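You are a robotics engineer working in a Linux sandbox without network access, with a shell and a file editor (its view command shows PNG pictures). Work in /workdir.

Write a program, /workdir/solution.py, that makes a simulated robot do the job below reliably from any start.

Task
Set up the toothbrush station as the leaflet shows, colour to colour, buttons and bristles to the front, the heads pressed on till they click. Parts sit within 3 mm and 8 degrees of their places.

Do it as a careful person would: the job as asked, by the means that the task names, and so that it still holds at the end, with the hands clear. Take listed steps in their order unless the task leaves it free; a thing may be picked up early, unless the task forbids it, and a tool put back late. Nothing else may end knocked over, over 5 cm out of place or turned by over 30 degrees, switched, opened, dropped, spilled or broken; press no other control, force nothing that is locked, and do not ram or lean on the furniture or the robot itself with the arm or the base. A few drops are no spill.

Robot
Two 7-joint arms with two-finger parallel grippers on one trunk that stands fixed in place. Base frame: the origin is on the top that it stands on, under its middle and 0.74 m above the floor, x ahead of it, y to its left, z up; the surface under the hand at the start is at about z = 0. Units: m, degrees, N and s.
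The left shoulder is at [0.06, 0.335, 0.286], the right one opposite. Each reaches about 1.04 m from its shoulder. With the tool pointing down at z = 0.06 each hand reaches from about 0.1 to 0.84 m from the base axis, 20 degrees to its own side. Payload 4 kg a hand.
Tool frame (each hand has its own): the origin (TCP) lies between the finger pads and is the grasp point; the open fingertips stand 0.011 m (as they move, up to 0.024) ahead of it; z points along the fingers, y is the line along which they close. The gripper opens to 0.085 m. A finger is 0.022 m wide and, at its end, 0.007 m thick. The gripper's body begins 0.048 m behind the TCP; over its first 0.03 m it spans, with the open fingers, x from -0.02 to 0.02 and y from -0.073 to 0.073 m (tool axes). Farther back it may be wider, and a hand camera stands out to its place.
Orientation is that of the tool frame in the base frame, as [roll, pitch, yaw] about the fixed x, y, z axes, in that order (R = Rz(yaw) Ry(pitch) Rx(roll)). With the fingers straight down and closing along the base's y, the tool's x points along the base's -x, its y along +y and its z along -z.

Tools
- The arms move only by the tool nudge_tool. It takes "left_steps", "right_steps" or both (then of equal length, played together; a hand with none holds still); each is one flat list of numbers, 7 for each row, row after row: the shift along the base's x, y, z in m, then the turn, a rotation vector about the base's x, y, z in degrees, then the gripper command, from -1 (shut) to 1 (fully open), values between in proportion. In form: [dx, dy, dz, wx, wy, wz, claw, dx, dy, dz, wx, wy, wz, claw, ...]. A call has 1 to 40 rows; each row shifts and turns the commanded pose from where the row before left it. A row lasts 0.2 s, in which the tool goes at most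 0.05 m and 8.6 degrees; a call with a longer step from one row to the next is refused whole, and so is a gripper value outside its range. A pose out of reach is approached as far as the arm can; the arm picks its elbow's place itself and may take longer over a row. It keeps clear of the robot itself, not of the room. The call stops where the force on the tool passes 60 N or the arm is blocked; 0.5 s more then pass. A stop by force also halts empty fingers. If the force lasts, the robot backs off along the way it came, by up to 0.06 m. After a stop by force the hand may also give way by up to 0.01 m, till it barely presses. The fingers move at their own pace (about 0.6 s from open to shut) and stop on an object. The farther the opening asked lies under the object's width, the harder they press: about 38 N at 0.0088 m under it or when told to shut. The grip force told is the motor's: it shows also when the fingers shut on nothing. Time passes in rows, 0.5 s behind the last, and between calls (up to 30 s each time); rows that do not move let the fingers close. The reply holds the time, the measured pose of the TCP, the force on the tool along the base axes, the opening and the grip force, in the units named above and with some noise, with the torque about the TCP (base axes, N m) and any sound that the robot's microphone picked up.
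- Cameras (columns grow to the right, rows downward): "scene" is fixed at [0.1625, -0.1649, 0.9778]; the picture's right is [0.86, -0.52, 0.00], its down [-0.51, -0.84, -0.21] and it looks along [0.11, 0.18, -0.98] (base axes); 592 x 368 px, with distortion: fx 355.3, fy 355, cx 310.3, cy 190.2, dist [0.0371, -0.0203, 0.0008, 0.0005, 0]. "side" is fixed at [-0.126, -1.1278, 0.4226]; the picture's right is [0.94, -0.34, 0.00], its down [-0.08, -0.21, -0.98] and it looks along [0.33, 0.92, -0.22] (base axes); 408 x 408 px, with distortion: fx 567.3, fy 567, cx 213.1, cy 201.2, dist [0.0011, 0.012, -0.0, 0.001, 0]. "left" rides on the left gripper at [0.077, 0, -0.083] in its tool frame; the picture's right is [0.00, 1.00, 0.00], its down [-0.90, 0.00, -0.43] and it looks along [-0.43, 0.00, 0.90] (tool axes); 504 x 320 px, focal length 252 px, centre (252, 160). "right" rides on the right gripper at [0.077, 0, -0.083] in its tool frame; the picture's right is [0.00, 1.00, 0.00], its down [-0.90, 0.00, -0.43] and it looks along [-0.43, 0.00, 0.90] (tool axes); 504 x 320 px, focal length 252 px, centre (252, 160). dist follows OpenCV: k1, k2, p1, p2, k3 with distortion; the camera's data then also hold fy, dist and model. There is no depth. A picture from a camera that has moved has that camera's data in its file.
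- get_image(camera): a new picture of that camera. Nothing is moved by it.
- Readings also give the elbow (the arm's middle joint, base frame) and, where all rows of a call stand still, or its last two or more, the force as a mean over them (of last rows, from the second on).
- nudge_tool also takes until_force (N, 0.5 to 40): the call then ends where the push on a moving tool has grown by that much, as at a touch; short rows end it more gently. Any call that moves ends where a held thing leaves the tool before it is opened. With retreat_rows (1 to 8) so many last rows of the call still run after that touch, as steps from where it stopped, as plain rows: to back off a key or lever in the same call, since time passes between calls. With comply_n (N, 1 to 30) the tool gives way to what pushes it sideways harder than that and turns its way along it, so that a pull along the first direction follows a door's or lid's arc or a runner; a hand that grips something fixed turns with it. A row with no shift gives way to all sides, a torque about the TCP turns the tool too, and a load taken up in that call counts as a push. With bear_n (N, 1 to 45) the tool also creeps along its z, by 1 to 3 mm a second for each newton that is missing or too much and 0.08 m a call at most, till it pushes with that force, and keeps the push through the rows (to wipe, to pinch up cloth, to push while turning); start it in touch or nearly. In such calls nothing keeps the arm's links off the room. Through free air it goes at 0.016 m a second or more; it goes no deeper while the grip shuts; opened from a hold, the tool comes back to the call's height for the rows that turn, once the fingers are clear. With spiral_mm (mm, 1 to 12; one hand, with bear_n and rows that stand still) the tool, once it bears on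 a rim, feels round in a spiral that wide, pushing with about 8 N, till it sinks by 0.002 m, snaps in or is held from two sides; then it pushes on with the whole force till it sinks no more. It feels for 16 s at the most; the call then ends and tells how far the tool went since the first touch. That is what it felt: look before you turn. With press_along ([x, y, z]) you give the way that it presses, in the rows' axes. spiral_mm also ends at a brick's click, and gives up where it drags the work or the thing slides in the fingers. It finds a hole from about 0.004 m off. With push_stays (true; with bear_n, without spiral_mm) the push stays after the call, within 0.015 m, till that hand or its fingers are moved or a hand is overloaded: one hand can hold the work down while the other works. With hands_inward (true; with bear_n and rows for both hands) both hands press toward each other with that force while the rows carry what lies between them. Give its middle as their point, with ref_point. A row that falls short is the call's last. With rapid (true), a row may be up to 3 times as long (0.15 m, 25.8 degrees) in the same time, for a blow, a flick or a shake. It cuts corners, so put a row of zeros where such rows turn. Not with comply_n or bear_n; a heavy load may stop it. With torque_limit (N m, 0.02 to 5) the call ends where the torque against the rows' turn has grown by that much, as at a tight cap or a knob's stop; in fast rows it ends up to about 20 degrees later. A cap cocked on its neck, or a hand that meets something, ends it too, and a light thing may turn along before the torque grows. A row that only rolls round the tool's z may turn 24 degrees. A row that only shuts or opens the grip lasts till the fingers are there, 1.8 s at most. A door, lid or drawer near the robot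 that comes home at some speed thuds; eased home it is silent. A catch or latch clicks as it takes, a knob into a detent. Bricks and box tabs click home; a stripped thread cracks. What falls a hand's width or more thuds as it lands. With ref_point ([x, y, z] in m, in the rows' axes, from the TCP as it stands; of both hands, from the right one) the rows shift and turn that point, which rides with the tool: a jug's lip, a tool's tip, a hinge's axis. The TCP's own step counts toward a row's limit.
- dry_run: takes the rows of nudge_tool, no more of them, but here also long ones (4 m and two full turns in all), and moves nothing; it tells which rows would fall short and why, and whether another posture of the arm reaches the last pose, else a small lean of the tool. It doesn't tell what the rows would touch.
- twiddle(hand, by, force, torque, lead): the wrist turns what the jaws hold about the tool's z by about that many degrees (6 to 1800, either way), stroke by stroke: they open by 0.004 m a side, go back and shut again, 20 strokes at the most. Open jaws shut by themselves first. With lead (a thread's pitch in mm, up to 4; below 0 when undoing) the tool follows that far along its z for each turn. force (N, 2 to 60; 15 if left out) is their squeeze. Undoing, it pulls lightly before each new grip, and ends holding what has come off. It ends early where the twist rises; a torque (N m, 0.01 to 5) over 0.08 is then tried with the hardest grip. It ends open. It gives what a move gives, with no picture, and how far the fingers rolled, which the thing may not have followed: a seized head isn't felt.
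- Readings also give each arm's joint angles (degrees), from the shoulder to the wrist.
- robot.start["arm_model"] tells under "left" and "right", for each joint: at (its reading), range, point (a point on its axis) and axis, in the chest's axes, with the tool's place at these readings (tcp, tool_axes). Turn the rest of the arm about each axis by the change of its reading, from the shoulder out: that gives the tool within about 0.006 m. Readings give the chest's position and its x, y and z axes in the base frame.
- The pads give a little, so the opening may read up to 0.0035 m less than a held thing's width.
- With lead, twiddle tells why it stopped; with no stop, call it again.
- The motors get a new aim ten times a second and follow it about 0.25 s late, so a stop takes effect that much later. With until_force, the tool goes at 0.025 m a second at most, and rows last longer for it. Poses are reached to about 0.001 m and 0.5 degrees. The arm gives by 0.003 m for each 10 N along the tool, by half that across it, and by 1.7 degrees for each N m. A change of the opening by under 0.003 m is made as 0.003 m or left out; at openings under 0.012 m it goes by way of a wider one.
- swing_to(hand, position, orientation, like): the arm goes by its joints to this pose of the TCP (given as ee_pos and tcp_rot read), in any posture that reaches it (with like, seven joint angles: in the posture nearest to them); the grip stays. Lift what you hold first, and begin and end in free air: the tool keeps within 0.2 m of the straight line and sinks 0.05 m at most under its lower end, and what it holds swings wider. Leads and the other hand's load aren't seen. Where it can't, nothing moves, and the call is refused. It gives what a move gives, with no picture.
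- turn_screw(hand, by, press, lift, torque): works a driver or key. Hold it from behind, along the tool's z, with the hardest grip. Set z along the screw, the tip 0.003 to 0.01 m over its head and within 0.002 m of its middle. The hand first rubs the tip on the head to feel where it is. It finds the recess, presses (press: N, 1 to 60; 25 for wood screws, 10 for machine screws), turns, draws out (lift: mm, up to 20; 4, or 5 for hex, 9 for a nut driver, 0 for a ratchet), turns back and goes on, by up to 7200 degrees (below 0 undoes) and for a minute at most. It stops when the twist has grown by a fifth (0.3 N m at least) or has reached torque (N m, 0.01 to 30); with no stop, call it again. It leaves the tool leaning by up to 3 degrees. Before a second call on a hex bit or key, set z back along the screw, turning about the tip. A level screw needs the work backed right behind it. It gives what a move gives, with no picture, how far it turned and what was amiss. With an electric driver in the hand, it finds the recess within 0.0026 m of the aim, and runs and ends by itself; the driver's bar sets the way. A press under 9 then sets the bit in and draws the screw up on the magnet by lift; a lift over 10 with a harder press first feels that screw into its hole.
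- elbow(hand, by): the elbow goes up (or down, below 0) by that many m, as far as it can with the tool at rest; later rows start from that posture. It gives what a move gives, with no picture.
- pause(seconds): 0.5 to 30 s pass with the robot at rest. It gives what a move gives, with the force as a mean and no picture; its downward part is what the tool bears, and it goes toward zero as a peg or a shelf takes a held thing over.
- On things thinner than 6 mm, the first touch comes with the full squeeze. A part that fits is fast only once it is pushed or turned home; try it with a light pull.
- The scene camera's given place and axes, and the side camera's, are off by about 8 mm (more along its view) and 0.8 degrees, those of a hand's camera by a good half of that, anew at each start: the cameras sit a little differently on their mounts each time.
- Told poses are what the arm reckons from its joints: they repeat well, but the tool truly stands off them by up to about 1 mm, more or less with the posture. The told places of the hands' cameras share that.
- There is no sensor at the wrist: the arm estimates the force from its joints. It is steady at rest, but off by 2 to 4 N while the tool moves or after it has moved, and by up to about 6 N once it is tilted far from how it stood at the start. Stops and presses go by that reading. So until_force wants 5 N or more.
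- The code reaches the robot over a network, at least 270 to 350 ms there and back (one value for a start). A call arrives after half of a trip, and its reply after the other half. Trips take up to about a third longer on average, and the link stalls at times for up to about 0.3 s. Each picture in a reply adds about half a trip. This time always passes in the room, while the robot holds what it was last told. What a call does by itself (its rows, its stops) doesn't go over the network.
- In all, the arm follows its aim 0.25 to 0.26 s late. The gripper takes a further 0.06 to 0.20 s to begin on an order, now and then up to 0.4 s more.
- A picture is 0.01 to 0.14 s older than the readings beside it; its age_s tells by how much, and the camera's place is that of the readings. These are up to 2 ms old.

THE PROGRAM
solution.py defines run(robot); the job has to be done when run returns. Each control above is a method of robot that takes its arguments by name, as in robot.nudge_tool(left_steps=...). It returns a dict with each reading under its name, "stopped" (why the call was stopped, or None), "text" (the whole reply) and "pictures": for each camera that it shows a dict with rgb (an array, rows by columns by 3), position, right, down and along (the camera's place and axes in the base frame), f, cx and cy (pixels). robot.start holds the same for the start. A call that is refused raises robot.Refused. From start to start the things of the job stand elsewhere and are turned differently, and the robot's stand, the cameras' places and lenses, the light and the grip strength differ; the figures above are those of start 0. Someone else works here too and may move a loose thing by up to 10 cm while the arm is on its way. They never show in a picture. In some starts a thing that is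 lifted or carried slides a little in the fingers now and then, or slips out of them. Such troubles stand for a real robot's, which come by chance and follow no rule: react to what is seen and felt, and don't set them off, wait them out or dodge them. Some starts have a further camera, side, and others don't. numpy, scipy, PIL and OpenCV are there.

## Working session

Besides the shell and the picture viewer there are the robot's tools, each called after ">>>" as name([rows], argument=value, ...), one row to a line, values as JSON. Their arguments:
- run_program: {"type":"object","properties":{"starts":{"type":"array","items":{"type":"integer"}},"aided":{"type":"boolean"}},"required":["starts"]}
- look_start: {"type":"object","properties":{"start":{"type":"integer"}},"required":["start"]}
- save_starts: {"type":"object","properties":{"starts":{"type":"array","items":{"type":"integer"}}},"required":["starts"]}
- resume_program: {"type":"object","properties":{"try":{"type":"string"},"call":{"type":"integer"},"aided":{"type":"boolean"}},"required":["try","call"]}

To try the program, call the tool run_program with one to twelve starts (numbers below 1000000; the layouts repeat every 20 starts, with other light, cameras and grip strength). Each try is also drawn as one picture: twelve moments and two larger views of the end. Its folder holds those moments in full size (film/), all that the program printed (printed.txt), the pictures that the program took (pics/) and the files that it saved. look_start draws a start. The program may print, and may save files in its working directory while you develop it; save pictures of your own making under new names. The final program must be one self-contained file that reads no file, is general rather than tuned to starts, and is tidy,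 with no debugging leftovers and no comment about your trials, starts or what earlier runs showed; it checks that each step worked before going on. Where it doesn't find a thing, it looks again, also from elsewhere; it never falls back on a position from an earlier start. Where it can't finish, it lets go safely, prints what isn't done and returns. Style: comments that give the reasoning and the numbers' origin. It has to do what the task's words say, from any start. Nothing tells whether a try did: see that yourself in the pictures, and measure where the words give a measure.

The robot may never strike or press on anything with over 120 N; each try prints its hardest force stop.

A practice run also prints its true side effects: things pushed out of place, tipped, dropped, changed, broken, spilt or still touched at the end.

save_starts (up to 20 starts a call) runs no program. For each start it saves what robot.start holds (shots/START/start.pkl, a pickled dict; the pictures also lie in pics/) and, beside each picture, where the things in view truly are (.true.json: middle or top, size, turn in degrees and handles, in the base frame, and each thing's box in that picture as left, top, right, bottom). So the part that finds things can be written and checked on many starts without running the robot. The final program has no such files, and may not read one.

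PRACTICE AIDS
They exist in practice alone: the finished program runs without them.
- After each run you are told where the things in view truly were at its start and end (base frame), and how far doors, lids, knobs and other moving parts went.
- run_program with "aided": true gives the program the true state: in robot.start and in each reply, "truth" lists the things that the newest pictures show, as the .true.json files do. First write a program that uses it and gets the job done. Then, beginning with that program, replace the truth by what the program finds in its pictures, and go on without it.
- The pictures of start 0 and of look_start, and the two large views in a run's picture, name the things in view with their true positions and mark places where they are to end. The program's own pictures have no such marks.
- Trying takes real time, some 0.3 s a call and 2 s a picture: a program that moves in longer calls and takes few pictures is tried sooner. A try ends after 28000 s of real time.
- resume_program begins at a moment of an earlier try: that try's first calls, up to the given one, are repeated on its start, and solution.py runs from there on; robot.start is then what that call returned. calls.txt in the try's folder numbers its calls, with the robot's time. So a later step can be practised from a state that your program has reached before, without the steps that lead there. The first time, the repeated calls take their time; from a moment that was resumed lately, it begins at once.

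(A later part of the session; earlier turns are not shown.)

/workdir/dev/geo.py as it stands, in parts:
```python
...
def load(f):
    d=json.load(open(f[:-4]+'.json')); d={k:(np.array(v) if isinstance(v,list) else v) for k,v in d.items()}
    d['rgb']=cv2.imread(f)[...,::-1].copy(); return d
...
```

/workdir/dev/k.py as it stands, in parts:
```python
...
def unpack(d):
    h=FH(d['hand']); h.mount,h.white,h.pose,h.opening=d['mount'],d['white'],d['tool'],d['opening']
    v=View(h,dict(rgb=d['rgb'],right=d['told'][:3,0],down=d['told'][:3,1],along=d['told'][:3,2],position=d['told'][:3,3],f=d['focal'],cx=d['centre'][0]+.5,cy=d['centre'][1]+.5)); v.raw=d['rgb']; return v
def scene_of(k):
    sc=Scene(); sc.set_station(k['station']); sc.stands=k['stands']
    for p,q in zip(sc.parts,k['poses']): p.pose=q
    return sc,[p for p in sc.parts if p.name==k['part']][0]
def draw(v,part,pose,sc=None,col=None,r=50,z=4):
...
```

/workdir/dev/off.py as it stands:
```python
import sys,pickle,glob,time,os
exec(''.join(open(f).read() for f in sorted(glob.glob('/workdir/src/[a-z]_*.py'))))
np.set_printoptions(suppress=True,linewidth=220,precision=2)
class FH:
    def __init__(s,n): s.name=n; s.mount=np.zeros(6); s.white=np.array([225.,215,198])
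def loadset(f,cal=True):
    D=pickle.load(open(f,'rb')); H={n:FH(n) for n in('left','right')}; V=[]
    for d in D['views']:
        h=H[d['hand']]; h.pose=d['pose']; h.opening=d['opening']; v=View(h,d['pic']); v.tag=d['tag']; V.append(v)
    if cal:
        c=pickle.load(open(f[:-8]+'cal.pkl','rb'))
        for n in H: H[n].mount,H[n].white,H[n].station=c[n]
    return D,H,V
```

>>> run_program(starts=[0,8,3,10], aided=true)

```text
start 0: the program ran to its end; ended at 888 s after 398 calls; force stops 0; side effects: none; picture: runs/014_start0/film.png
truly, at the start (base frame, m): blue brush handle middle [0.37, 0.09, 0.084], turned -90.0 degrees; blue brush ring middle [0.153, 0.085, 0.005], turned -23.0 degrees; orange brush handle middle [0.37, 0.22, 0.084], turned -90.0 degrees; orange brush ring middle [0.194, -0.071, 0.014], turned -56.0 degrees; pink brush handle middle [0.37, 0.155, 0.084], turned -90.0 degrees; pink brush ring middle [0.201, -0.131, 0.014], turned 56.0 degrees; sand timer middle [0.247, -0.215, 0.047], turned 74.0 degrees; sonic brush head middle [0.362, -0.235, 0.044], turned -90.0 degrees; sonic brush head middle [0.362, -0.295, 0.044], turned -90.0 degrees; sonic brush head middle [0.362, -0.355, 0.044], turned -90.0 degrees; toothbrush leaflet middle [0.58, 0.029, 0.133], turned -87.0 degrees; toothbrush station middle [0.3, -0.07, 0.021], turned -90.0 degrees; green work board middle [0.31, -0.07, 0.012], turned -90.0 degrees
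truly, at the end (base frame, m): blue brush handle middle [0.301, -0.002, 0.092], turned -90.0 degrees; blue brush ring middle [0.301, -0.001, 0.147], turned -21.0 degrees; orange brush handle middle [0.301, -0.054, 0.092], turned -91.0 degrees; orange brush ring middle [0.301, -0.054, 0.147], turned -50.0 degrees; pink brush handle middle [0.3, -0.106, 0.092], turned -90.0 degrees; pink brush ring middle [0.301, -0.106, 0.147], turned 60.0 degrees; sand timer middle [0.3, -0.154, 0.055], turned 15.0 degrees; sonic brush head middle [0.297, -0.106, 0.187], turned -88.0 degrees; sonic brush head middle [0.298, -0.054, 0.187], turned -88.0 degrees; sonic brush head middle [0.298, -0.002, 0.187], turned -88.0 degrees
head for the orange handle: the arm fell short
The station is set up.

start 8: the program ran to its end; ended at 3801 s after 1485 calls; force stops 0; side effects: none; picture: runs/014_start8/film.png
truly, at the start (base frame, m): blue brush handle middle [0.37, 0.14, 0.084], turned -90.0 degrees; blue brush ring middle [0.195, 0.284, 0.014], turned 14.0 degrees; orange brush handle middle [0.37, 0.27, 0.084], turned -90.0 degrees; orange brush ring middle [0.187, 0.032, 0.014], turned -7.0 degrees; pink brush handle middle [0.37, 0.205, 0.084], turned -90.0 degrees; pink brush ring middle [0.211, 0.151, 0.014], turned 102.0 degrees; sand timer middle [0.122, -0.015, 0.012], turned 86.0 degrees; sonic brush head middle [0.362, -0.185, 0.044], turned -90.0 degrees; sonic brush head middle [0.362, -0.245, 0.044], turned -90.0 degrees; sonic brush head middle [0.362, -0.305, 0.044], turned -90.0 degrees; toothbrush leaflet middle [0.573, -0.041, 0.133], turned -92.0 degrees; toothbrush station middle [0.3, -0.02, 0.021], turned -90.0 degrees; green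 work board middle [0.31, -0.02, 0.012], turned -90.0 degrees
truly, at the end (base frame, m): blue brush handle middle [0.256, 0.127, 0.023], turned 123.0 degrees; blue brush ring middle [0.289, 0.171, 0.022], turned -37.0 degrees; orange brush handle middle [0.306, -0.024, 0.092], turned -83.0 degrees; orange brush ring middle [0.305, -0.024, 0.148], turned 19.0 degrees; pink brush handle middle [0.312, -0.077, 0.092], turned -82.0 degrees; pink brush ring middle [0.312, -0.077, 0.148], turned 132.0 degrees; sand timer middle [0.241, -0.265, 0.047], turned -31.0 degrees; sonic brush head middle [0.309, -0.077, 0.187], turned -70.0 degrees; sonic brush head middle [0.311, 0.205, 0.022], turned 143.0 degrees; sonic brush head middle [0.262, -0.177, 0.015], turned -127.0 degrees
pink handle: it slipped out of the fingers
pink handle: there is no room for the fingers
head for the pink handle: it did not get there
head for the pink handle: it did not get there
head for the pink handle: it did not get there
head for the orange handle: the fingers met something on the way down
head for the orange handle: it slipped out of the fingers
head for the orange handle: it is no longer where it was
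head for the blue handle: it was not to be seen
head for the blue handle: it did not get there
head for the blue handle: it slipped out of the fingers
sand timer: it did not get there
sand timer: it did not get there
sand timer: it did not get there
sand timer: it did not get there
sand timer: it did not get there
sand timer: it did not get there
sand timer: it did not get there
sand timer: it did not get there
sand timer: it did not get there
Not done: head for the pink handle, head for the orange handle, head for the blue handle, sand timer

start 3: the program ran to its end; ended at 1685 s after 725 calls; force stops 2, the hardest at 84 N; side effects: none; picture: runs/014_start3/film.png
truly, at the start (base frame, m): blue brush handle middle [0.32, 0.19, 0.084], turned -90.0 degrees; blue brush ring middle [0.098, 0.399, 0.005], turned -4.0 degrees; orange brush handle middle [0.32, 0.32, 0.084], turned -90.0 degrees; orange brush ring middle [0.175, 0.118, 0.014], turned 105.0 degrees; pink brush handle middle [0.32, 0.255, 0.084], turned -90.0 degrees; pink brush ring middle [0.167, 0.289, 0.014], turned 171.0 degrees; sand timer middle [0.181, -0.245, 0.047], turned -173.0 degrees; sonic brush head middle [0.312, -0.135, 0.044], turned -90.0 degrees; sonic brush head middle [0.312, -0.195, 0.044], turned -90.0 degrees; sonic brush head middle [0.312, -0.255, 0.044], turned -90.0 degrees; toothbrush leaflet middle [0.534, 0.024, 0.133], turned -90.0 degrees; toothbrush station middle [0.25, 0.03, 0.021], turned -90.0 degrees; green work board middle [0.26, 0.03, 0.012], turned -90.0 degrees
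truly, at the end (base frame, m): blue brush handle middle [0.123, -0.012, 0.021], turned 93.0 degrees; blue brush ring middle [0.098, 0.399, 0.005], turned -4.0 degrees; orange brush handle middle [0.353, 0.007, 0.021], turned -19.0 degrees; orange brush ring middle [0.372, 0.06, 0.02], turned -19.0 degrees; pink brush handle middle [0.342, 0.067, 0.021], turned 159.0 degrees; pink brush ring middle [0.367, 0.117, 0.021], turned -176.0 degrees; sand timer middle [0.248, -0.005, 0.055], turned 112.0 degrees; sonic brush head middle [0.377, 0.157, 0.019], turned 159.0 degrees; sonic brush head middle [0.385, 0.097, 0.023], turned -19.0 degrees; sonic brush head middle [0.312, -0.255, 0.044], turned -90.0 degrees
blue ring: the hand did not get over it
blue ring: the hand did not get over it
blue ring: the hand did not get over it
blue ring: there is no room for the fingers
blue ring: the hand did not get over it
blue ring: the hand did not get over it
blue ring: there is no room for the fingers
head for the pink handle: it was not to be seen
head for the pink handle: it was not to be seen
head for the pink handle: there is no room for the fingers
head for the orange handle: it did not get there
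head for the orange handle: it did not get there
head for the orange handle: the fingers met something on the way down
head for the orange handle: the fingers met something on the way down
head for the orange handle: the fingers met something on the way down
head for the orange handle: the fingers met something on the way down
head for the orange handle: the fingers met something on the way down
head for the orange handle: the fingers met something on the way down
head for the orange handle: there is no room for the fingers
Not done: blue ring, head for the pink handle, head for the orange handle, head for the blue handle

start 10: the program ran to its end; ended at 1602 s after 669 calls; force stops 0; side effects: none; picture: runs/014_start10/film.png
truly, at the start (base frame, m): blue brush handle middle [0.37, 0.24, 0.084], turned -90.0 degrees; blue brush ring middle [0.156, 0.217, 0.005], turned 86.0 degrees; orange brush handle middle [0.37, 0.37, 0.084], turned -90.0 degrees; orange brush ring middle [0.162, 0.291, 0.009], turned -87.0 degrees; pink brush handle middle [0.37, 0.305, 0.084], turned -90.0 degrees; pink brush ring middle [0.157, 0.39, 0.005], turned -62.0 degrees; sand timer middle [0.244, -0.301, 0.012], turned 1.0 degrees; sonic brush head middle [0.362, -0.085, 0.044], turned -90.0 degrees; sonic brush head middle [0.362, -0.145, 0.044], turned -90.0 degrees; sonic brush head middle [0.362, -0.205, 0.044], turned -90.0 degrees; toothbrush leaflet middle [0.579, -0.021, 0.133], turned -89.0 degrees; toothbrush station middle [0.3, 0.08, 0.021], turned -90.0 degrees; green work board middle [0.31, 0.08, 0.012], turned -90.0 degrees
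truly, at the end (base frame, m): blue brush handle middle [0.3, 0.148, 0.092], turned -90.0 degrees; blue brush ring middle [0.3, 0.149, 0.147], turned 79.0 degrees; orange brush handle middle [0.3, 0.097, 0.092], turned -90.0 degrees; orange brush ring middle [0.162, 0.291, 0.009], turned -87.0 degrees; pink brush handle middle [0.3, 0.045, 0.092], turned -90.0 degrees; pink brush ring middle [0.3, 0.044, 0.148], turned -67.0 degrees; sand timer middle [0.3, -0.004, 0.055], turned -169.0 degrees; sonic brush head middle [0.298, 0.149, 0.187], turned -91.0 degrees; sonic brush head middle [0.298, 0.045, 0.187], turned -94.0 degrees; sonic brush head middle [0.252, -0.094, 0.017], turned -37.0 degrees; toothbrush station middle [0.3, 0.081, 0.021], turned -90.0 degrees
orange ring: there is no room for the fingers
orange ring: there is no room for the fingers
orange ring: there is no room for the fingers
orange ring: there is no room for the fingers
head for the pink handle: it is no longer where it was
head for the pink handle: it did not get there
head for the pink handle: it did not get there
Not done: orange ring, head for the pink handle, head for the orange handle
```

```bash
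cd /workdir; for s in 0 8 3 10; do tail -1 runs/014_start$s/log.txt; done; echo; grep -v '  first' runs/014_start0/log.txt | sed -n '/find HEAD pink/,$p' | cut -c1-170; echo; grep -v '  first' runs/014_start3/log.txt | sed -n '/find blue ring/,$p' | cut -c1-230 | head -40
```

```text
398|888s end pics 81 elbows 18 max elbow y-wall -0.171 real 878s cpu 109
1485|3801s end pics 257 elbows 16 max elbow y-wall -0.121 real 4703s cpu 350
725|1685s end pics 152 elbows 24 max elbow y-wall -0.037 real 1681s cpu 199
669|1602s end pics 132 elbows 19 max elbow y-wall -0.255 real 1785s cpu 187

219|514s find HEAD pink handle r [365 -235 44] t0 y-3 err[-0.8 0.6 0.0] true t0 y-90.0 c0.76 v2.0
219|514s plan r hold0 final lean 0>0 yaw 177 cost -0.0 stop 0
225|528s grasp w11.2 F38 [365 -234 44] t0 y-3 err[-0.6 0.0 0.0] true t0 y-91.0
227|532s load [300 -106 223] t0 y0 err[-1.5 0.2 0.0] true t0 y-88.0  S [299.6 -69.8] 0.4
231|540s insert off [0.4 0.3 8.3] F [-0 2 2]
232|544s   nudge_tool heard: snap
232|544s press off [3.6 2.1 -0.1] F [-0 0 5]
240|559s find HEAD pink handle r [299 -106 186] t4 y-6 err[-1.8 0.5 -0.9] true t1 y-88.0 c0.66 v1.3
247|577s find HEAD orange handle r [365 -295 44] t0 y-3 err[-0.8 0.4 -0.0] true t0 y-90.0 c0.77 v2.0
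247|577s plan r hold0 final lean 0>0 yaw 177 cost -0.0 stop 0
257|594s ! SETBACK the arm fell short
264|608s find HEAD orange handle r [365 -295 44] t0 y-3 err[-0.9 0.4 0.0] true t0 y-90.0 c0.75 v2.0
264|608s plan r hold0 final lean 10>10 yaw 177 cost 0.7 stop 0
276|630s grasp w11.2 F38 [365 -294 44] t0 y-3 err[-0.3 0.9 0.0] true t0 y-90.0
278|636s load [299 -54 222] t0 y0 err[-1.0 0.8 0.3] true t1 y-87.0  S [299.6 -69.8] 0.4
282|642s insert off [-0.1 0.2 9.4] F [-0 0 0]
283|646s   nudge_tool heard: snap
283|646s press off [0.2 0.7 -0.3] F [-0 -0 2]
291|663s find HEAD orange handle r [300 -52 186] t4 y-7 err[-1.5 2.0 -0.8] true t1 y-88.0 c0.59 v1.2
298|680s find HEAD blue handle r None 
310|698s ! search HEAD blue handle [332 -100 70] t10 y19 err[31.9 4.6 -117.0] true t0 y-88.0
317|716s find HEAD blue handle r [437 -481 16] t113 y-160 err[78.7 -124.6 -27.4] true t0 y-90.0 c0.56 v1.6
325|733s find HEAD blue handle r None 
332|747s ! search HEAD blue handle [365 -355 44] t0 y1 err[-0.4 0.1 0.0] true t0 y-90.0
339|764s find HEAD blue handle r [365 -355 44] t0 y-3 err[-0.3 0.5 -0.0] true t0 y-90.0 c0.58 v1.8
339|764s plan r hold0 final lean 0>0 yaw 177 cost -0.0 stop 0
350|784s grasp w11.2 F38 [365 -354 44] t0 y-3 err[-0.2 1.0 -0.0] true t0 y-90.0
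352|791s load [299 -1 221] t0 y0 err[-1.7 0.7 0.4] true t1 y-88.0  S [299.6 -69.8] 0.4
356|798s insert off [1.1 0.2 9.2] F [-2 2 1]
357|802s   nudge_tool heard: snap
357|802s press off [1.7 1.5 -0.4] F [-2 -1 36]
359|806s ! move failed right [0.30 -0.00 0.24 0.10 0.00 180.50] [0.30 -0.00 0.26 0.70 -0.39 180.50] [-95 -22 -133 98 -18 68 -33]
365|818s find HEAD blue handle r [300 -2 187] t0 y2 err[-1.2 0.3 -0.4] true t1 y-88.0 c0.54 v1.3
372|835s find sand timer r [247 -214 47] t0 err[-0.0 0.9 -0.0] true t0 y74.0 c0.78 v2.0
372|835s plan r hold0 final lean 20>20 yaw 164 cost 0.6 stop 0
383|854s grasp w24.1 F33 [247 -214 47] t0 err[-0.3 1.1 -0.0] true t1 y74.0
385|859s load [301 -153 92] t0 err[1.0 0.3 -0.3] true t0 y15.0  S [299.6 -69.8] 0.4
389|868s insert off [0.1 -0.4 0.1] F [-2 2 2]
397|881s find sand timer r [299 -154 55] t0 err[-0.9 0.5 -0.0] true t0 y15.0 c0.70 v1.3
398|888s end pics 81 elbows 18 max elbow y-wall -0.171 real 878s cpu 109

200|427s find blue ring l [99 399 4] t0 err[0.6 0.5 -0.5] true t0 y-4.0 c0.94 v1.7
200|427s plan l hold0 final lean 40>40 yaw 197 cost 3.2 stop 0
207|440s ! nudge_tool left hand out of reach, approached as far as the arm can: row 2 (row 2: the arm would meet the robot's body; short by 0.001 m and 3.0 degrees)
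207|440s ! move failed left [0.11 0.41 0.07 -12.44 37.20 207.14] [0.11 0.40 0.05 -11.46 38.32 196.65] [-41 38 -14 139 20 45 -20]
207|440s ! SETBACK the hand did not get over it
214|452s ! nudge_tool the left upper arm leant on something, up to 35 N / stopped in row 1 (left hand): the arm was blocked (upper arm on something outside); the commanded pose is now the measured one / STOP stopped in row 1 (left
214|452s ! move failed left [0.16 0.41 0.07 0.63 44.78 299.47] [-0.01 0.44 0.14 0.00 -45.00 240.00] [-46 55 -49 128 38 70 -156]
215|455s ! nudge_tool the left upper arm leant on something, up to 9 N
220|468s find blue ring l [99 399 4] t0 err[1.0 -0.1 -0.5] true t0 y-4.0 c0.94 v1.8
220|468s plan l hold0 final lean 45>45 yaw 192 cost 4.8 stop 0
223|477s ! nudge_tool left hand out of reach, approached as far as the arm can: row 7 (row 7: the arm would meet the robot's body; short by 0.007 m and 3.0 degrees)
223|477s ! move failed left [0.11 0.41 0.21 -9.03 40.92 193.01] [0.11 0.40 0.05 -9.14 44.06 191.72] [-61 19 -43 131 15 78 -6]
223|477s ! SETBACK the hand did not get over it
233|500s find blue ring l [99 399 4] t0 err[0.8 -0.3 -0.5] true t0 y-4.0 c0.93 v1.8
233|500s plan l hold0 final lean 40>40 yaw 201 cost 4.5 stop 0
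236|510s ! nudge_tool left hand out of reach, approached as far as the arm can: row 11 (row 11: the arm would meet the robot's body; short by 0.012 m and 5.0 degrees)
236|510s ! move failed left [0.10 0.41 0.20 -13.83 33.02 203.27] [0.11 0.40 0.05 -14.49 37.28 201.24] [-75 13 -45 132 13 75 -3]
236|510s ! SETBACK the hand did not get over it
246|532s find blue ring l [99 399 4] t11 err[0.5 -0.5 -0.8] true t0 y-4.0 c0.95 v2.0
246|532s ! plan None
246|532s ! SETBACK there is no room for the fingers
254|554s find blue ring l [98 399 5] t0 err[0.4 -0.2 -0.5] true t0 y-4.0 c0.96 v2.0
254|554s plan l hold0 final lean 40>40 yaw 202 cost 5.3 stop 0
257|563s ! nudge_tool left hand out of reach, approached as far as the arm can: row 11 (row 11: the arm would meet the robot's body; short by 0.011 m and 5.0 degrees)
257|563s ! move failed left [0.10 0.41 0.20 -14.69 32.65 204.37] [0.11 0.40 0.05 -15.20 37.00 202.33] [-70 12 -38 132 12 75 -0]
257|563s ! SETBACK the hand did not get over it
264|582s find blue ring l [99 399 4] t0 err[0.8 -0.3 -0.5] true t0 y-4.0 c0.92 v1.8
264|582s plan l hold0 final lean 40>40 yaw 203 cost 6.2 stop 0
267|592s ! nudge_tool left hand out of reach, approached as far as the arm can: row 11 (row 11: the arm would meet the robot's body; short by 0.01 m and 4.0 degrees)
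267|592s ! move failed left [0.10 0.41 0.20 -15.50 32.94 205.20] [0.11 0.40 0.05 -15.88 36.71 203.39] [-71 13 -39 132 12 76 -1]
267|592s ! SETBACK the hand did not get over it
274|611s find blue ring l [99 399 4] t11 err[0.7 -0.4 -0.8] true t0 y-4.0 c0.94 v1.9
274|611s ! plan None
274|611s ! SETBACK there is no room for the fingers
274|611s ! no route left [-0.00 0.44 0.14 0.15 -44.82 239.79] [0.28 -0.14 0.15 0.00 -15.00 40.00]
274|611s ! no route left [-0.00 0.44 0.14 0.15 -44.82 239.79] [0.27 -0.14 0.15 0.00 -15.00 20.00]
274|611s ! no route left [-0.00 0.44 0.14 0.15 -44.82 239.79] [0.26 -0.15 0.14 0.00 -30.00 80.00]
274|611s ! no route left [-0.00 0.44 0.14 0.15 -44.82 239.79] [0.27 -0.14 0.15 0.00 -15.00 0.00]
274|611s ! no route left [-0.00 0.44 0.14 0.15 -44.82 239.79] [0.28 -0.14 0.15 0.00 -15.00 40.00]
274|611s ! no route left [-0.00 0.44 0.14 0.15 -44.82 239.79] [0.27 -0.14 0.15 0.00 -15.00 20.00]
```

View /workdir/runs/014_start3/film.png

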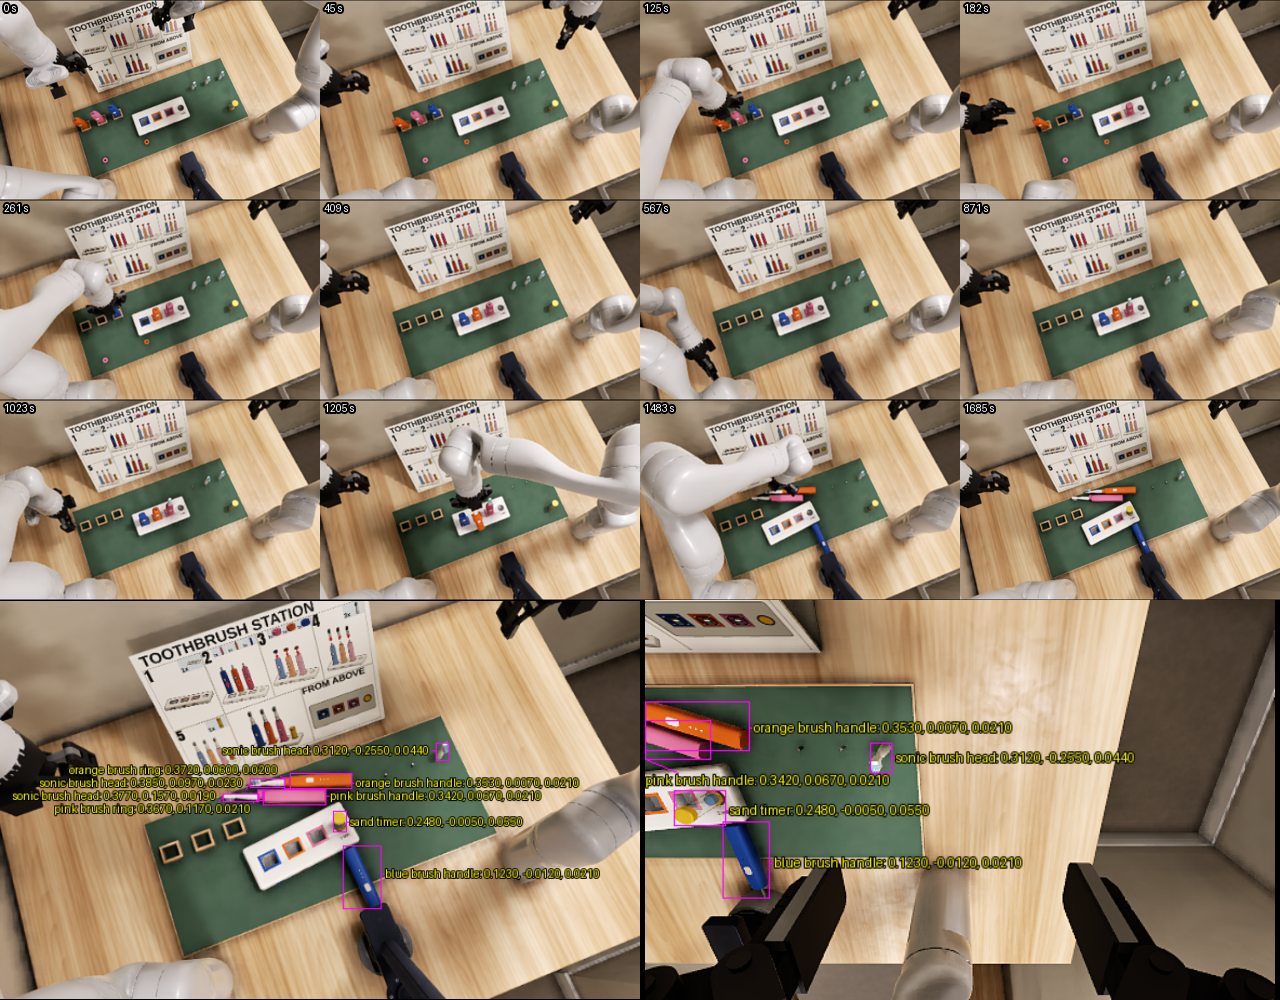

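```bash
cd /workdir; cat > dev/lg.sh <<'E'
#!/bin/bash
# lg.sh run from-regex lines
grep -v '  first' /workdir/runs/$1/log.txt | sed -n "/${2:-.}/,\$p" | sed -E 's/ \/ STOP.*//; s/; the commanded pose is now the measured one//; s/stopped in row [0-9]+ \((left|right) hand\): //; s/out of reach, approached as far as the arm can/OOR/; s/ handle//; s/ true / T/' | awk '{k=$2 $3 $4; if (k==p && $3=="no") next; p=k; print}' | cut -c1-${4:-170} | head -${3:-40}
E
chmod +x dev/lg.sh; dev/lg.sh 014_start3 'find HEAD pink' 45; echo; dev/lg.sh 014_start10 'find orange ring' 3;  dev/lg.sh 014_start10 'find HEAD pink' 36
```

```text
284|638s find HEAD pink r [316 -135 44] t0 y0 err[0.6 -0.3 -0.0] Tt0 y-90.0 c0.88 v2.0
284|638s plan r hold0 final lean 0>0 yaw 180 cost -0.0 stop 0
295|656s grasp w10.7 F48 [316 -135 44] t0 y0 err[0.7 -0.3 -0.0] Tt0 y-90.0
297|661s load [250 -7 221] t0 y0 err[-0.3 0.4 -0.7] Tt0 y-90.0  S [250.3 29.8] -0.0
301|668s insert off [0.4 0.5 5.6] F [0 0 -1]
302|671s   nudge_tool heard: snap
302|671s press off [2.4 3.0 -0.8] F [-2 -2 35]
304|674s ! move failed right [0.25 -0.01 0.24 0.30 0.30 180.10] [0.25 -0.00 0.26 0.70 0.10 180.10] [-94 -16 -142 103 -12 64 -43]
310|686s find HEAD pink r [260 -57 61] t34 y-10 err[9.6 -50.2 -125.0] Tt1 y-90.0 c0.58 v1.7
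318|710s find HEAD pink r None 
324|720s ! search HEAD pink [213 32 41] t90 y-174 err[-30.3 38.1 -147.0] Tt0 y-89.0
328|735s ! nudge_tool right hand OOR: row 21 (row 21: the arm would meet the robot's body; short by 0.002 m and 7.0 degrees)
328|735s ! move failed right [0.19 0.07 0.20 -17.33 -17.03 246.59] [0.19 0.08 0.14 -21.21 -21.21 220.00] [-68 -41 -129 88 -8 74 3]
331|739s find HEAD pink r None 
332|744s ! nudge_tool right hand OOR: row 10 (row 10: the arm would meet the robot's body; short by 0.012 m and 5.0 degrees)
332|744s ! move failed right [0.07 0.10 0.21 -10.79 -25.82 261.06] [-0.05 0.11 0.27 0.00 -30.00 320.00] [-75 -33 -175 88 21 77 -28]
332|744s ! no route right [0.07 0.10 0.21 -10.79 -25.82 261.06] [-0.03 -0.08 0.28 21.21 -21.21 360.00]
333|746s ! nudge_tool right hand OOR: row 1 (row 1: the arm would meet the robot's body; short by 0.015 m and 6.0 degrees)
333|746s ! move failed right [0.07 0.10 0.21 -10.84 -25.80 260.96] [-0.05 0.11 0.27 0.00 -30.00 320.00] [-75 -33 -175 88 21 77 -28]
333|746s ! no route right [0.07 0.10 0.21 -10.84 -25.80 260.96] [-0.03 -0.08 0.28 21.21 -21.21 360.00]
343|777s ! search HEAD pink [439 -171 41] t7 y-121 err[128.4 26.7 -3.0] Tt0 y-90.0
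352|800s find HEAD pink r None 
359|818s ! search HEAD pink [207 -62 74] t12 y-6 err[-43.1 -55.7 -113.0] Tt0 y-89.0
365|829s find HEAD pink r [-212 -45 23] t103 y-28 err[-459.6 -38.6 -160.8] Tt0 y-89.0 c0.82 v1.0
365|829s ! SETBACK it was not to be seen
371|845s find HEAD pink r None 
377|856s ! search HEAD pink [-224 353 29] t50 y-117 err[-470.0 360.7 -155.5] Tt0 y-89.0
384|882s ! no route left [-0.22 0.37 0.14 -0.11 -0.40 240.10] [-0.24 0.32 0.13 10.61 -10.61 120.00]
387|888s find HEAD pink l None 
395|903s ! search HEAD pink [-379 443 7] t90 y90 err[-625.9 447.7 -176.6] Tt0 y-89.0
401|914s find HEAD pink l None 
407|926s ! no route left [-0.29 0.50 0.22 0.04 14.93 239.86] [-0.33 0.35 0.22 15.00 0.00 140.00]
446|1012s ! search HEAD pink [350 319 36] t116 y87 err[102.6 323.4 -154.5] Tt0 y-89.0
453|1026s find HEAD pink l [434 206 29] t50 y-155 err[189.7 213.5 -156.1] Tt0 y-90.0 c0.59 v1.1
460|1045s find HEAD pink l None 
460|1045s ! SETBACK it was not to be seen
468|1062s ! search HEAD pink [295 128 74] t7 y-3 err[44.7 134.3 -112.6] Tt0 y-90.0
474|1074s find HEAD pink l [443 199 7] t90 y174 err[199.4 205.1 -178.0] Tt0 y-90.0 c0.64 v1.3
482|1092s find HEAD pink l [444 198 7] t90 y175 err[200.0 203.2 -178.8] Tt0 y-90.0 c0.51 v2.0
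482|1092s ! plan None
482|1092s ! SETBACK there is no room for the fingers
490|1114s find HEAD orange r [316 -196 44] t0 y-2 err[0.2 -1.0 0.0] Tt0 y-90.0 c0.83 v2.0
490|1114s plan r hold0 final lean 0>0 yaw 178 cost -0.0 stop 0
499|1129s grasp w11.1 F48 [316 -196 44] t0 y-2 err[0.6 0.2 0.0] Tt1 y-91.0
501|1135s load [251 46 222] t0 y-0 err[0.3 0.3 -0.4] Tt0 y-89.0  S [250.3 29.8] -0.0

171|390s find orange ring l [162 291 10] t83 err[0.4 0.4 0.7] Tt90 y-87.0 c0.77 v2.0
171|390s ! plan None
171|390s ! SETBACK there is no room for the fingers
224|507s find HEAD pink l [366 -145 44] t0 y-4 err[0.4 0.2 -0.0] Tt0 y-90.0 c0.58 v2.0
231|528s find HEAD pink l [365 -145 45] t2 y-3 err[-0.6 0.2 1.4] Tt0 y-90.0 c0.53 v2.0
231|528s ! changed HEAD blue [360 -85 44] t7 y176 err[1.3 0.1 0.7] Tt0 y-90.0 was [368 -204 44]
231|528s ! changed sand timer [243 -302 12] t90 err[-0.7 -1.0 -0.0] Tt90 y1.0 was [268 -212 32]
231|528s plan l hold0 final lean 2>0 yaw 177 cost 0.0 stop 0
234|537s ! SETBACK it is no longer where it was
240|552s find HEAD pink l [366 -205 45] t3 y-4 err[0.3 0.1 1.2] Tt0 y-90.0 c0.51 v1.9
247|569s find HEAD pink r [366 -145 44] t0 y-9 err[0.5 0.9 -0.0] Tt0 y-90.0 c0.68 v2.0
255|588s find HEAD pink r [365 -144 44] t0 y-3 err[-0.0 1.2 -0.0] Tt0 y-90.0 c0.70 v1.7
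255|588s plan r hold0 final lean 0>0 yaw 177 cost -0.0 stop 0
266|608s grasp w10.8 F45 [366 -144 44] t0 y-3 err[0.6 1.0 -0.0] Tt0 y-93.0
268|613s load [301 46 223] t0 y1 err[-0.7 0.7 -0.2] Tt0 y-89.0  S [300.4 80.9] 0.5
272|620s insert off [0.5 0.3 10.2] F [-2 -0 1]
273|624s   nudge_tool heard: snap
273|624s press off [2.8 2.2 -0.2] F [-3 -3 34]
275|627s ! move failed right [0.30 0.04 0.24 -0.20 0.20 180.80] [0.30 0.05 0.26 0.40 0.21 180.90] [-99 -26 -140 90 -18 70 -37]
281|640s find HEAD pink r [354 -237 38] t138 y60 err[-9.6 -34.6 -4.1] Tt0 y-90.0 c0.81 v1.0
288|656s find HEAD pink r [361 -177 43] t141 y-121 err[0.7 30.1 0.9] Tt0 y-90.0 c0.57 v1.9
288|656s ! changed HEAD blue [503 -238 35] t27 y2 err[137.3 -33.4 -8.6] Tt0 y-90.0 was [360 -85 44]
295|672s find HEAD pink r [366 -205 44] t0 y-3 err[0.6 0.3 0.0] Tt0 y-90.0 c0.54 v2.0
295|672s plan r hold0 final lean 0>0 yaw 177 cost -0.0 stop 0
304|689s grasp w10.8 F44 [366 -205 44] t0 y-3 err[0.6 -0.3 0.0] Tt0 y-93.0
306|694s load [301 45 223] t0 y0 err[0.7 0.3 -0.4] Tt0 y-90.0  S [300.4 80.9] 0.5
313|720s load [302 47 218] t1 y0 err[1.5 0.5 0.4] Tt2 y-89.0  S [300.4 80.9] 0.5
320|745s load [301 44 217] t0 y1 err[0.2 0.1 -0.6] Tt2 y-89.0  S [300.4 80.9] 0.5
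325|768s ! insert FAILED off [2.6 4.9 21.0] F [-4 -3 8]
329|778s ! SETBACK it did not get there
335|791s find HEAD pink r [300 -94 44] t0 y-4 err[0.6 1.4 0.0] Tt0 y-89.0 c0.70 v2.0
335|791s ! changed HEAD blue [366 -84 44] t0 y-6 err[0.9 1.3 0.0] Tt0 y-90.0 was [503 -238 35]
335|791s plan r hold0 final lean 0>0 yaw 176 cost -0.0 stop 0
346|811s grasp w10.8 F45 [300 -94 44] t0 y-4 err[0.6 -0.6 0.0] Tt0 y-93.0
348|816s load [301 45 222] t0 y0 err[1.5 0.7 -0.3] Tt0 y-89.0  S [300.4 80.9] 0.5
356|844s load [301 46 219] t1 y1 err[1.9 0.5 -0.1] Tt2 y-89.0  S [300.4 80.9] 0.5
363|868s load [300 43 217] t0 y1 err[1.8 -0.7 -0.2] Tt2 y-89.0  S [300.4 80.9] 0.5
368|891s ! insert FAILED off [3.0 5.1 20.9] F [-3 -1 9]
372|902s ! SETBACK it did not get there
```

```bash
cd /workdir; dev/lg.sh 014_start8 'find pink handle' 75
```

```text
44|123s find pink l [370 205 84] t0 y4 err[-0.2 0.1 -0.0] Tt0 y-90.0 c0.96 v1.4
44|123s ! changed HEAD blue [276 53 45] t102 y-162 err[-82.9 238.5 2.6] Tt0 y-90.0 was None
44|123s plan l hold0 final lean 0>0 yaw 184 cost -0.0 stop 0
55|146s grasp w27.3 F40 [370 205 84] t0 y4 err[0.2 0.3 -0.0] Tt0 y-87.0
56|149s ! nudge_tool the held thing left the tool
56|149s ! move failed left [0.41 0.17 0.17 0.10 0.20 181.30] [0.30 -0.06 0.18 0.00 0.10 179.87] [27 20 3 109 -2 51 -24]
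57|150s ! SETBACK it slipped out of the fingers
64|162s ! search pink [328 264 30] t99 y26 err[-0.4 0.1 -0.1] Tt97 y180.0
71|180s find pink l [328 263 31] t97 y27 err[-0.1 -0.9 0.7] Tt97 y180.0 c0.94 v1.4
71|180s ! plan None
71|180s ! SETBACK there is no room for the fingers
78|202s find pink l [328 264 29] t98 y27 err[0.2 0.2 -0.5] Tt97 y180.0 c0.95 v1.3
78|202s plan l hold2 ASIDE [276 180 23] t90 lean 28>22 yaw 296 cost 2.7 stop 0
89|229s grasp w29.3 F45 [328 264 29] t98 y27 err[1.9 1.2 -0.5] Tt97 y-178.0
100|261s find pink l [275 179 22] t90 y-154 err[0.8 0.5 -0.5] Tt90 y89.0 c0.99 v1.7
100|261s plan r hold1 ASIDE [276 180 84] t0 lean 35>55 yaw 296 cost 1.4 stop 0
113|292s grasp w23.0 F42 [274 180 22] t90 y-154 err[-0.7 -0.1 -0.5] Tt90 y-154.0
125|330s find pink l [275 181 82] t0 y-91 err[-0.4 0.7 -1.7] Tt0 y-180.0 c0.99 v1.8
125|330s ! changed HEAD blue [346 81 67] t13 y-0 err[-19.0 265.7 23.9] Tt0 y-90.0 was [276 53 45]
125|330s plan l hold0 final lean 0>0 yaw 89 cost 0.2 stop 0
136|352s grasp w27.3 F40 [275 180 82] t0 y-91 err[0.1 0.2 -1.7] Tt0 y180.0
138|358s load [299 -56 128] t0 y-0 err[-0.2 0.7 -2.8] Tt1 y-90.0  S [300.4 -19.5] 0.4
142|366s insert off [0.1 -0.1 -1.6] F [1 -1 3]
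150|383s find pink l [301 -56 92] t0 y1 err[1.2 -0.0 0.0] Tt0 y-89.0 c1.00 v0.9
156|398s find orange l [370 271 82] t0 y7 err[0.1 0.6 -2.0] Tt0 y-90.0 c0.93 v1.5
156|398s ! changed HEAD blue [-425 98 22] t108 y-2 err[-788.5 283.3 -18.7] Tt0 y-90.0 was [345 82 67]
156|398s plan l hold0 final lean 0>0 yaw 187 cost -0.0 stop 0
167|421s grasp w28.5 F44 [370 270 82] t0 y7 err[0.3 0.5 -2.0] Tt0 y-90.0
169|426s load [299 -5 128] t1 y0 err[0.3 -0.7 -1.8] Tt0 y-96.0  S [300.5 -19.3] 0.3
174|437s ! nudge_tool it sank and bears again, or is held from two sides
174|437s insert off [1.1 -0.5 -1.8] F [-1 -0 3]
182|454s find orange l [301 -4 92] t0 y2 err[0.7 0.4 0.0] Tt0 y-89.0 c0.98 v1.0
188|467s find blue l [370 140 84] t0 y5 err[0.1 0.1 0.0] Tt0 y-90.0 c0.97 v1.5
188|467s plan l hold0 final lean 0>0 yaw 185 cost -0.0 stop 0
199|488s grasp w27.3 F40 [370 140 84] t0 y5 err[0.2 -0.0 0.0] Tt0 y-84.0
201|491s load [300 49 128] t0 y0 err[0.3 -0.0 -0.2] Tt0 y-89.0  S [301.0 -19.3] 0.3
205|499s insert off [-0.4 -0.4 0.4] F [0 0 2]
213|515s find blue l [300 48 92] t0 y7 err[0.4 0.2 0.0] Tt0 y-89.0 c0.94 v1.1
220|532s find pink ring l [211 151 13] t0 err[0.2 0.3 -0.5] Tt0 y102.0 c0.99 v2.0
220|532s plan r hold0 final lean 0>0 yaw 266 cost 0.2 stop 0
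232|555s grasp w17.9 F38 [212 151 13] t0 err[-0.4 0.0 -0.5] Tt0 y104.0
234|561s load [300 -56 192] t0 err[-0.9 0.3 -0.2] Tt0 y110.0  S [301.0 -19.3] 0.3
238|570s insert off [-0.3 0.7 -0.0] F [-1 2 -1]
246|584s find orange ring r [187 31 13] t0 err[0.2 -0.8 -0.5] Tt0 y-7.0 c0.76 v2.0
246|584s plan r hold0 final lean 0>0 yaw 294 cost 0.0 stop 0
254|603s grasp w18.3 F37 [188 32 13] t0 err[-0.5 0.0 -0.5] Tt0 y-7.0
256|608s load [301 -3 192] t0 err[-0.2 -0.3 -0.1] Tt0 y-1.0  S [301.0 -19.3] 0.3
260|617s insert off [0.1 0.5 0.2] F [-1 1 0]
271|639s find blue ring l [195 284 13] t0 err[0.0 0.3 -0.5] Tt0 y14.0 c1.00 v1.8
271|639s plan l hold0 final lean 30>30 yaw 167 cost 1.3 stop 0
282|659s grasp w17.9 F41 [195 285 13] t0 err[0.4 -0.4 -0.5] Tt0 y12.0
284|665s load [300 48 191] t0 err[0.3 -0.1 -1.3] Tt4 y8.0  S [301.0 -19.3] 0.3
288|674s insert off [0.2 -0.0 -0.1] F [2 -1 1]
298|695s find HEAD pink r [366 -185 44] t0 y-2 err[0.1 -0.2 0.0] Tt0 y-90.0 c0.79 v2.0
298|695s plan r hold0 final lean 0>0 yaw 178 cost -0.0 stop 0
304|710s grasp w10.9 F44 [366 -185 44] t0 y-2 err[0.1 -0.1 0.0] Tt1 y-93.0
306|714s load [302 -55 222] t0 y0 err[0.0 -0.8 0.2] Tt0 y-90.0  S [301.0 -19.3] 0.3
310|722s insert off [-0.1 -0.1 5.5] F [-1 2 -2]
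311|725s   nudge_tool heard: snap
311|725s press off [3.3 2.2 -0.4] F [-1 1 0]
319|742s find HEAD pink r [364 -309 44] t0 y4 err[-1.6 -3.8 -0.0] Tt0 y-90.0 c0.71 v1.4
319|742s ! changed HEAD orange [365 -248 44] t0 y-16 err[-0.7 -1.8 -0.0] Tt0 y-90.0 was [368 -244 44]
319|742s ! changed HEAD blue [295 -111 51] t71 y-55 err[-3.2 -53.7 -132.9] Tt1 y-90.0 was [-425 98 22]
327|766s find HEAD pink r [365 -305 44] t0 y1 err[-0.8 0.1 -0.0] Tt0 y-90.0 c0.63 v2.0
327|766s plan r hold0 final lean 0>0 yaw 181 cost -0.0 stop 0
336|783s grasp w11.3 F44 [365 -305 44] t0 y1 err[-0.3 -0.3 -0.0] Tt0 y-90.0
338|789s load [300 -56 222] t0 y1 err[-0.4 -1.3 -0.5] Tt0 y-90.0  S [301.0 -19.3] 0.3
345|815s load [301 -54 218] t0 y0 err[-0.5 -0.9 -0.1] Tt0 y-90.0  S [301.0 -19.3] 0.3
349|822s insert off [0.5 -0.9 1.6] F [0 0 0]
351|828s press off [1.2 0.8 -39.3] F [1 1 3]
352|830s ! nudge_tool heard: thud
359|844s find HEAD pink r [414 -49 49] t16 y178 err[-25.2 7.1 31.8] Tt97 y-92.0 c0.81 v1.6
365|859s find HEAD pink r None 
371|873s ! search HEAD pink [443 -58 15] t97 y-177 err[-0.1 -1.5 1.8] Tt97 y-92.0
377|885s find HEAD pink r [443 -57 15] t97 y139 err[0.4 -1.2 1.2] Tt97 y-92.0 c0.58 v1.6
```

```bash
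cd /workdir; export OMP_NUM_THREADS=1; cat > /tmp/t.py <<'E'
exec(open('/workdir/dev/k.py').read())
rows=[]
def true_heads(k): return [t for t in k['truth'] if 'head' in t['name']]
ims=[];ev=[]
for run,name,idx in (('014_start0','head for the blue handle',0),('014_start3','head for the pink handle',1),('014_start10','head for the pink handle',0),('014_start8','head for the pink handle',1),('014_start8','head for the pink handle',5)):
    K=[k for k in pickle.load(open(f'/workdir/runs/{run}/keep.pkl','rb')) if k['kind']=='find' and k['part']==name]; k=K[idx]; sc,p=scene_of(k); pose=k['starts'][0]
    for d in k['views']:
        v=unpack(d); ims.append(draw(v,p,pose,r=50,z=3)[:,50:250]); ev.append(draw(v,p,pose,col='white',r=50,z=3)[:,50:250])
        e=draw(v,p,pose,col='cyan',r=50,z=3)[:,50:250]; ev[-1][...,1]=np.where(e[...,1]>100,0,ev[-1][...,1])
cv2.imwrite('/workdir/dev/m.png',np.vstack([np.hstack(ims),np.hstack(ev)]))
E
python3 /tmp/t.py; sed -n '355,360p' runs/014_start0/calls.txt | cut -c1-400
```

```text
355 795.6 s nudge_tool
356 798.3 s nudge_tool
357 802.0 s nudge_tool
358 804.1 s nudge_tool
359 805.5 s nudge_tool
360 810.8 s nudge_tool
```

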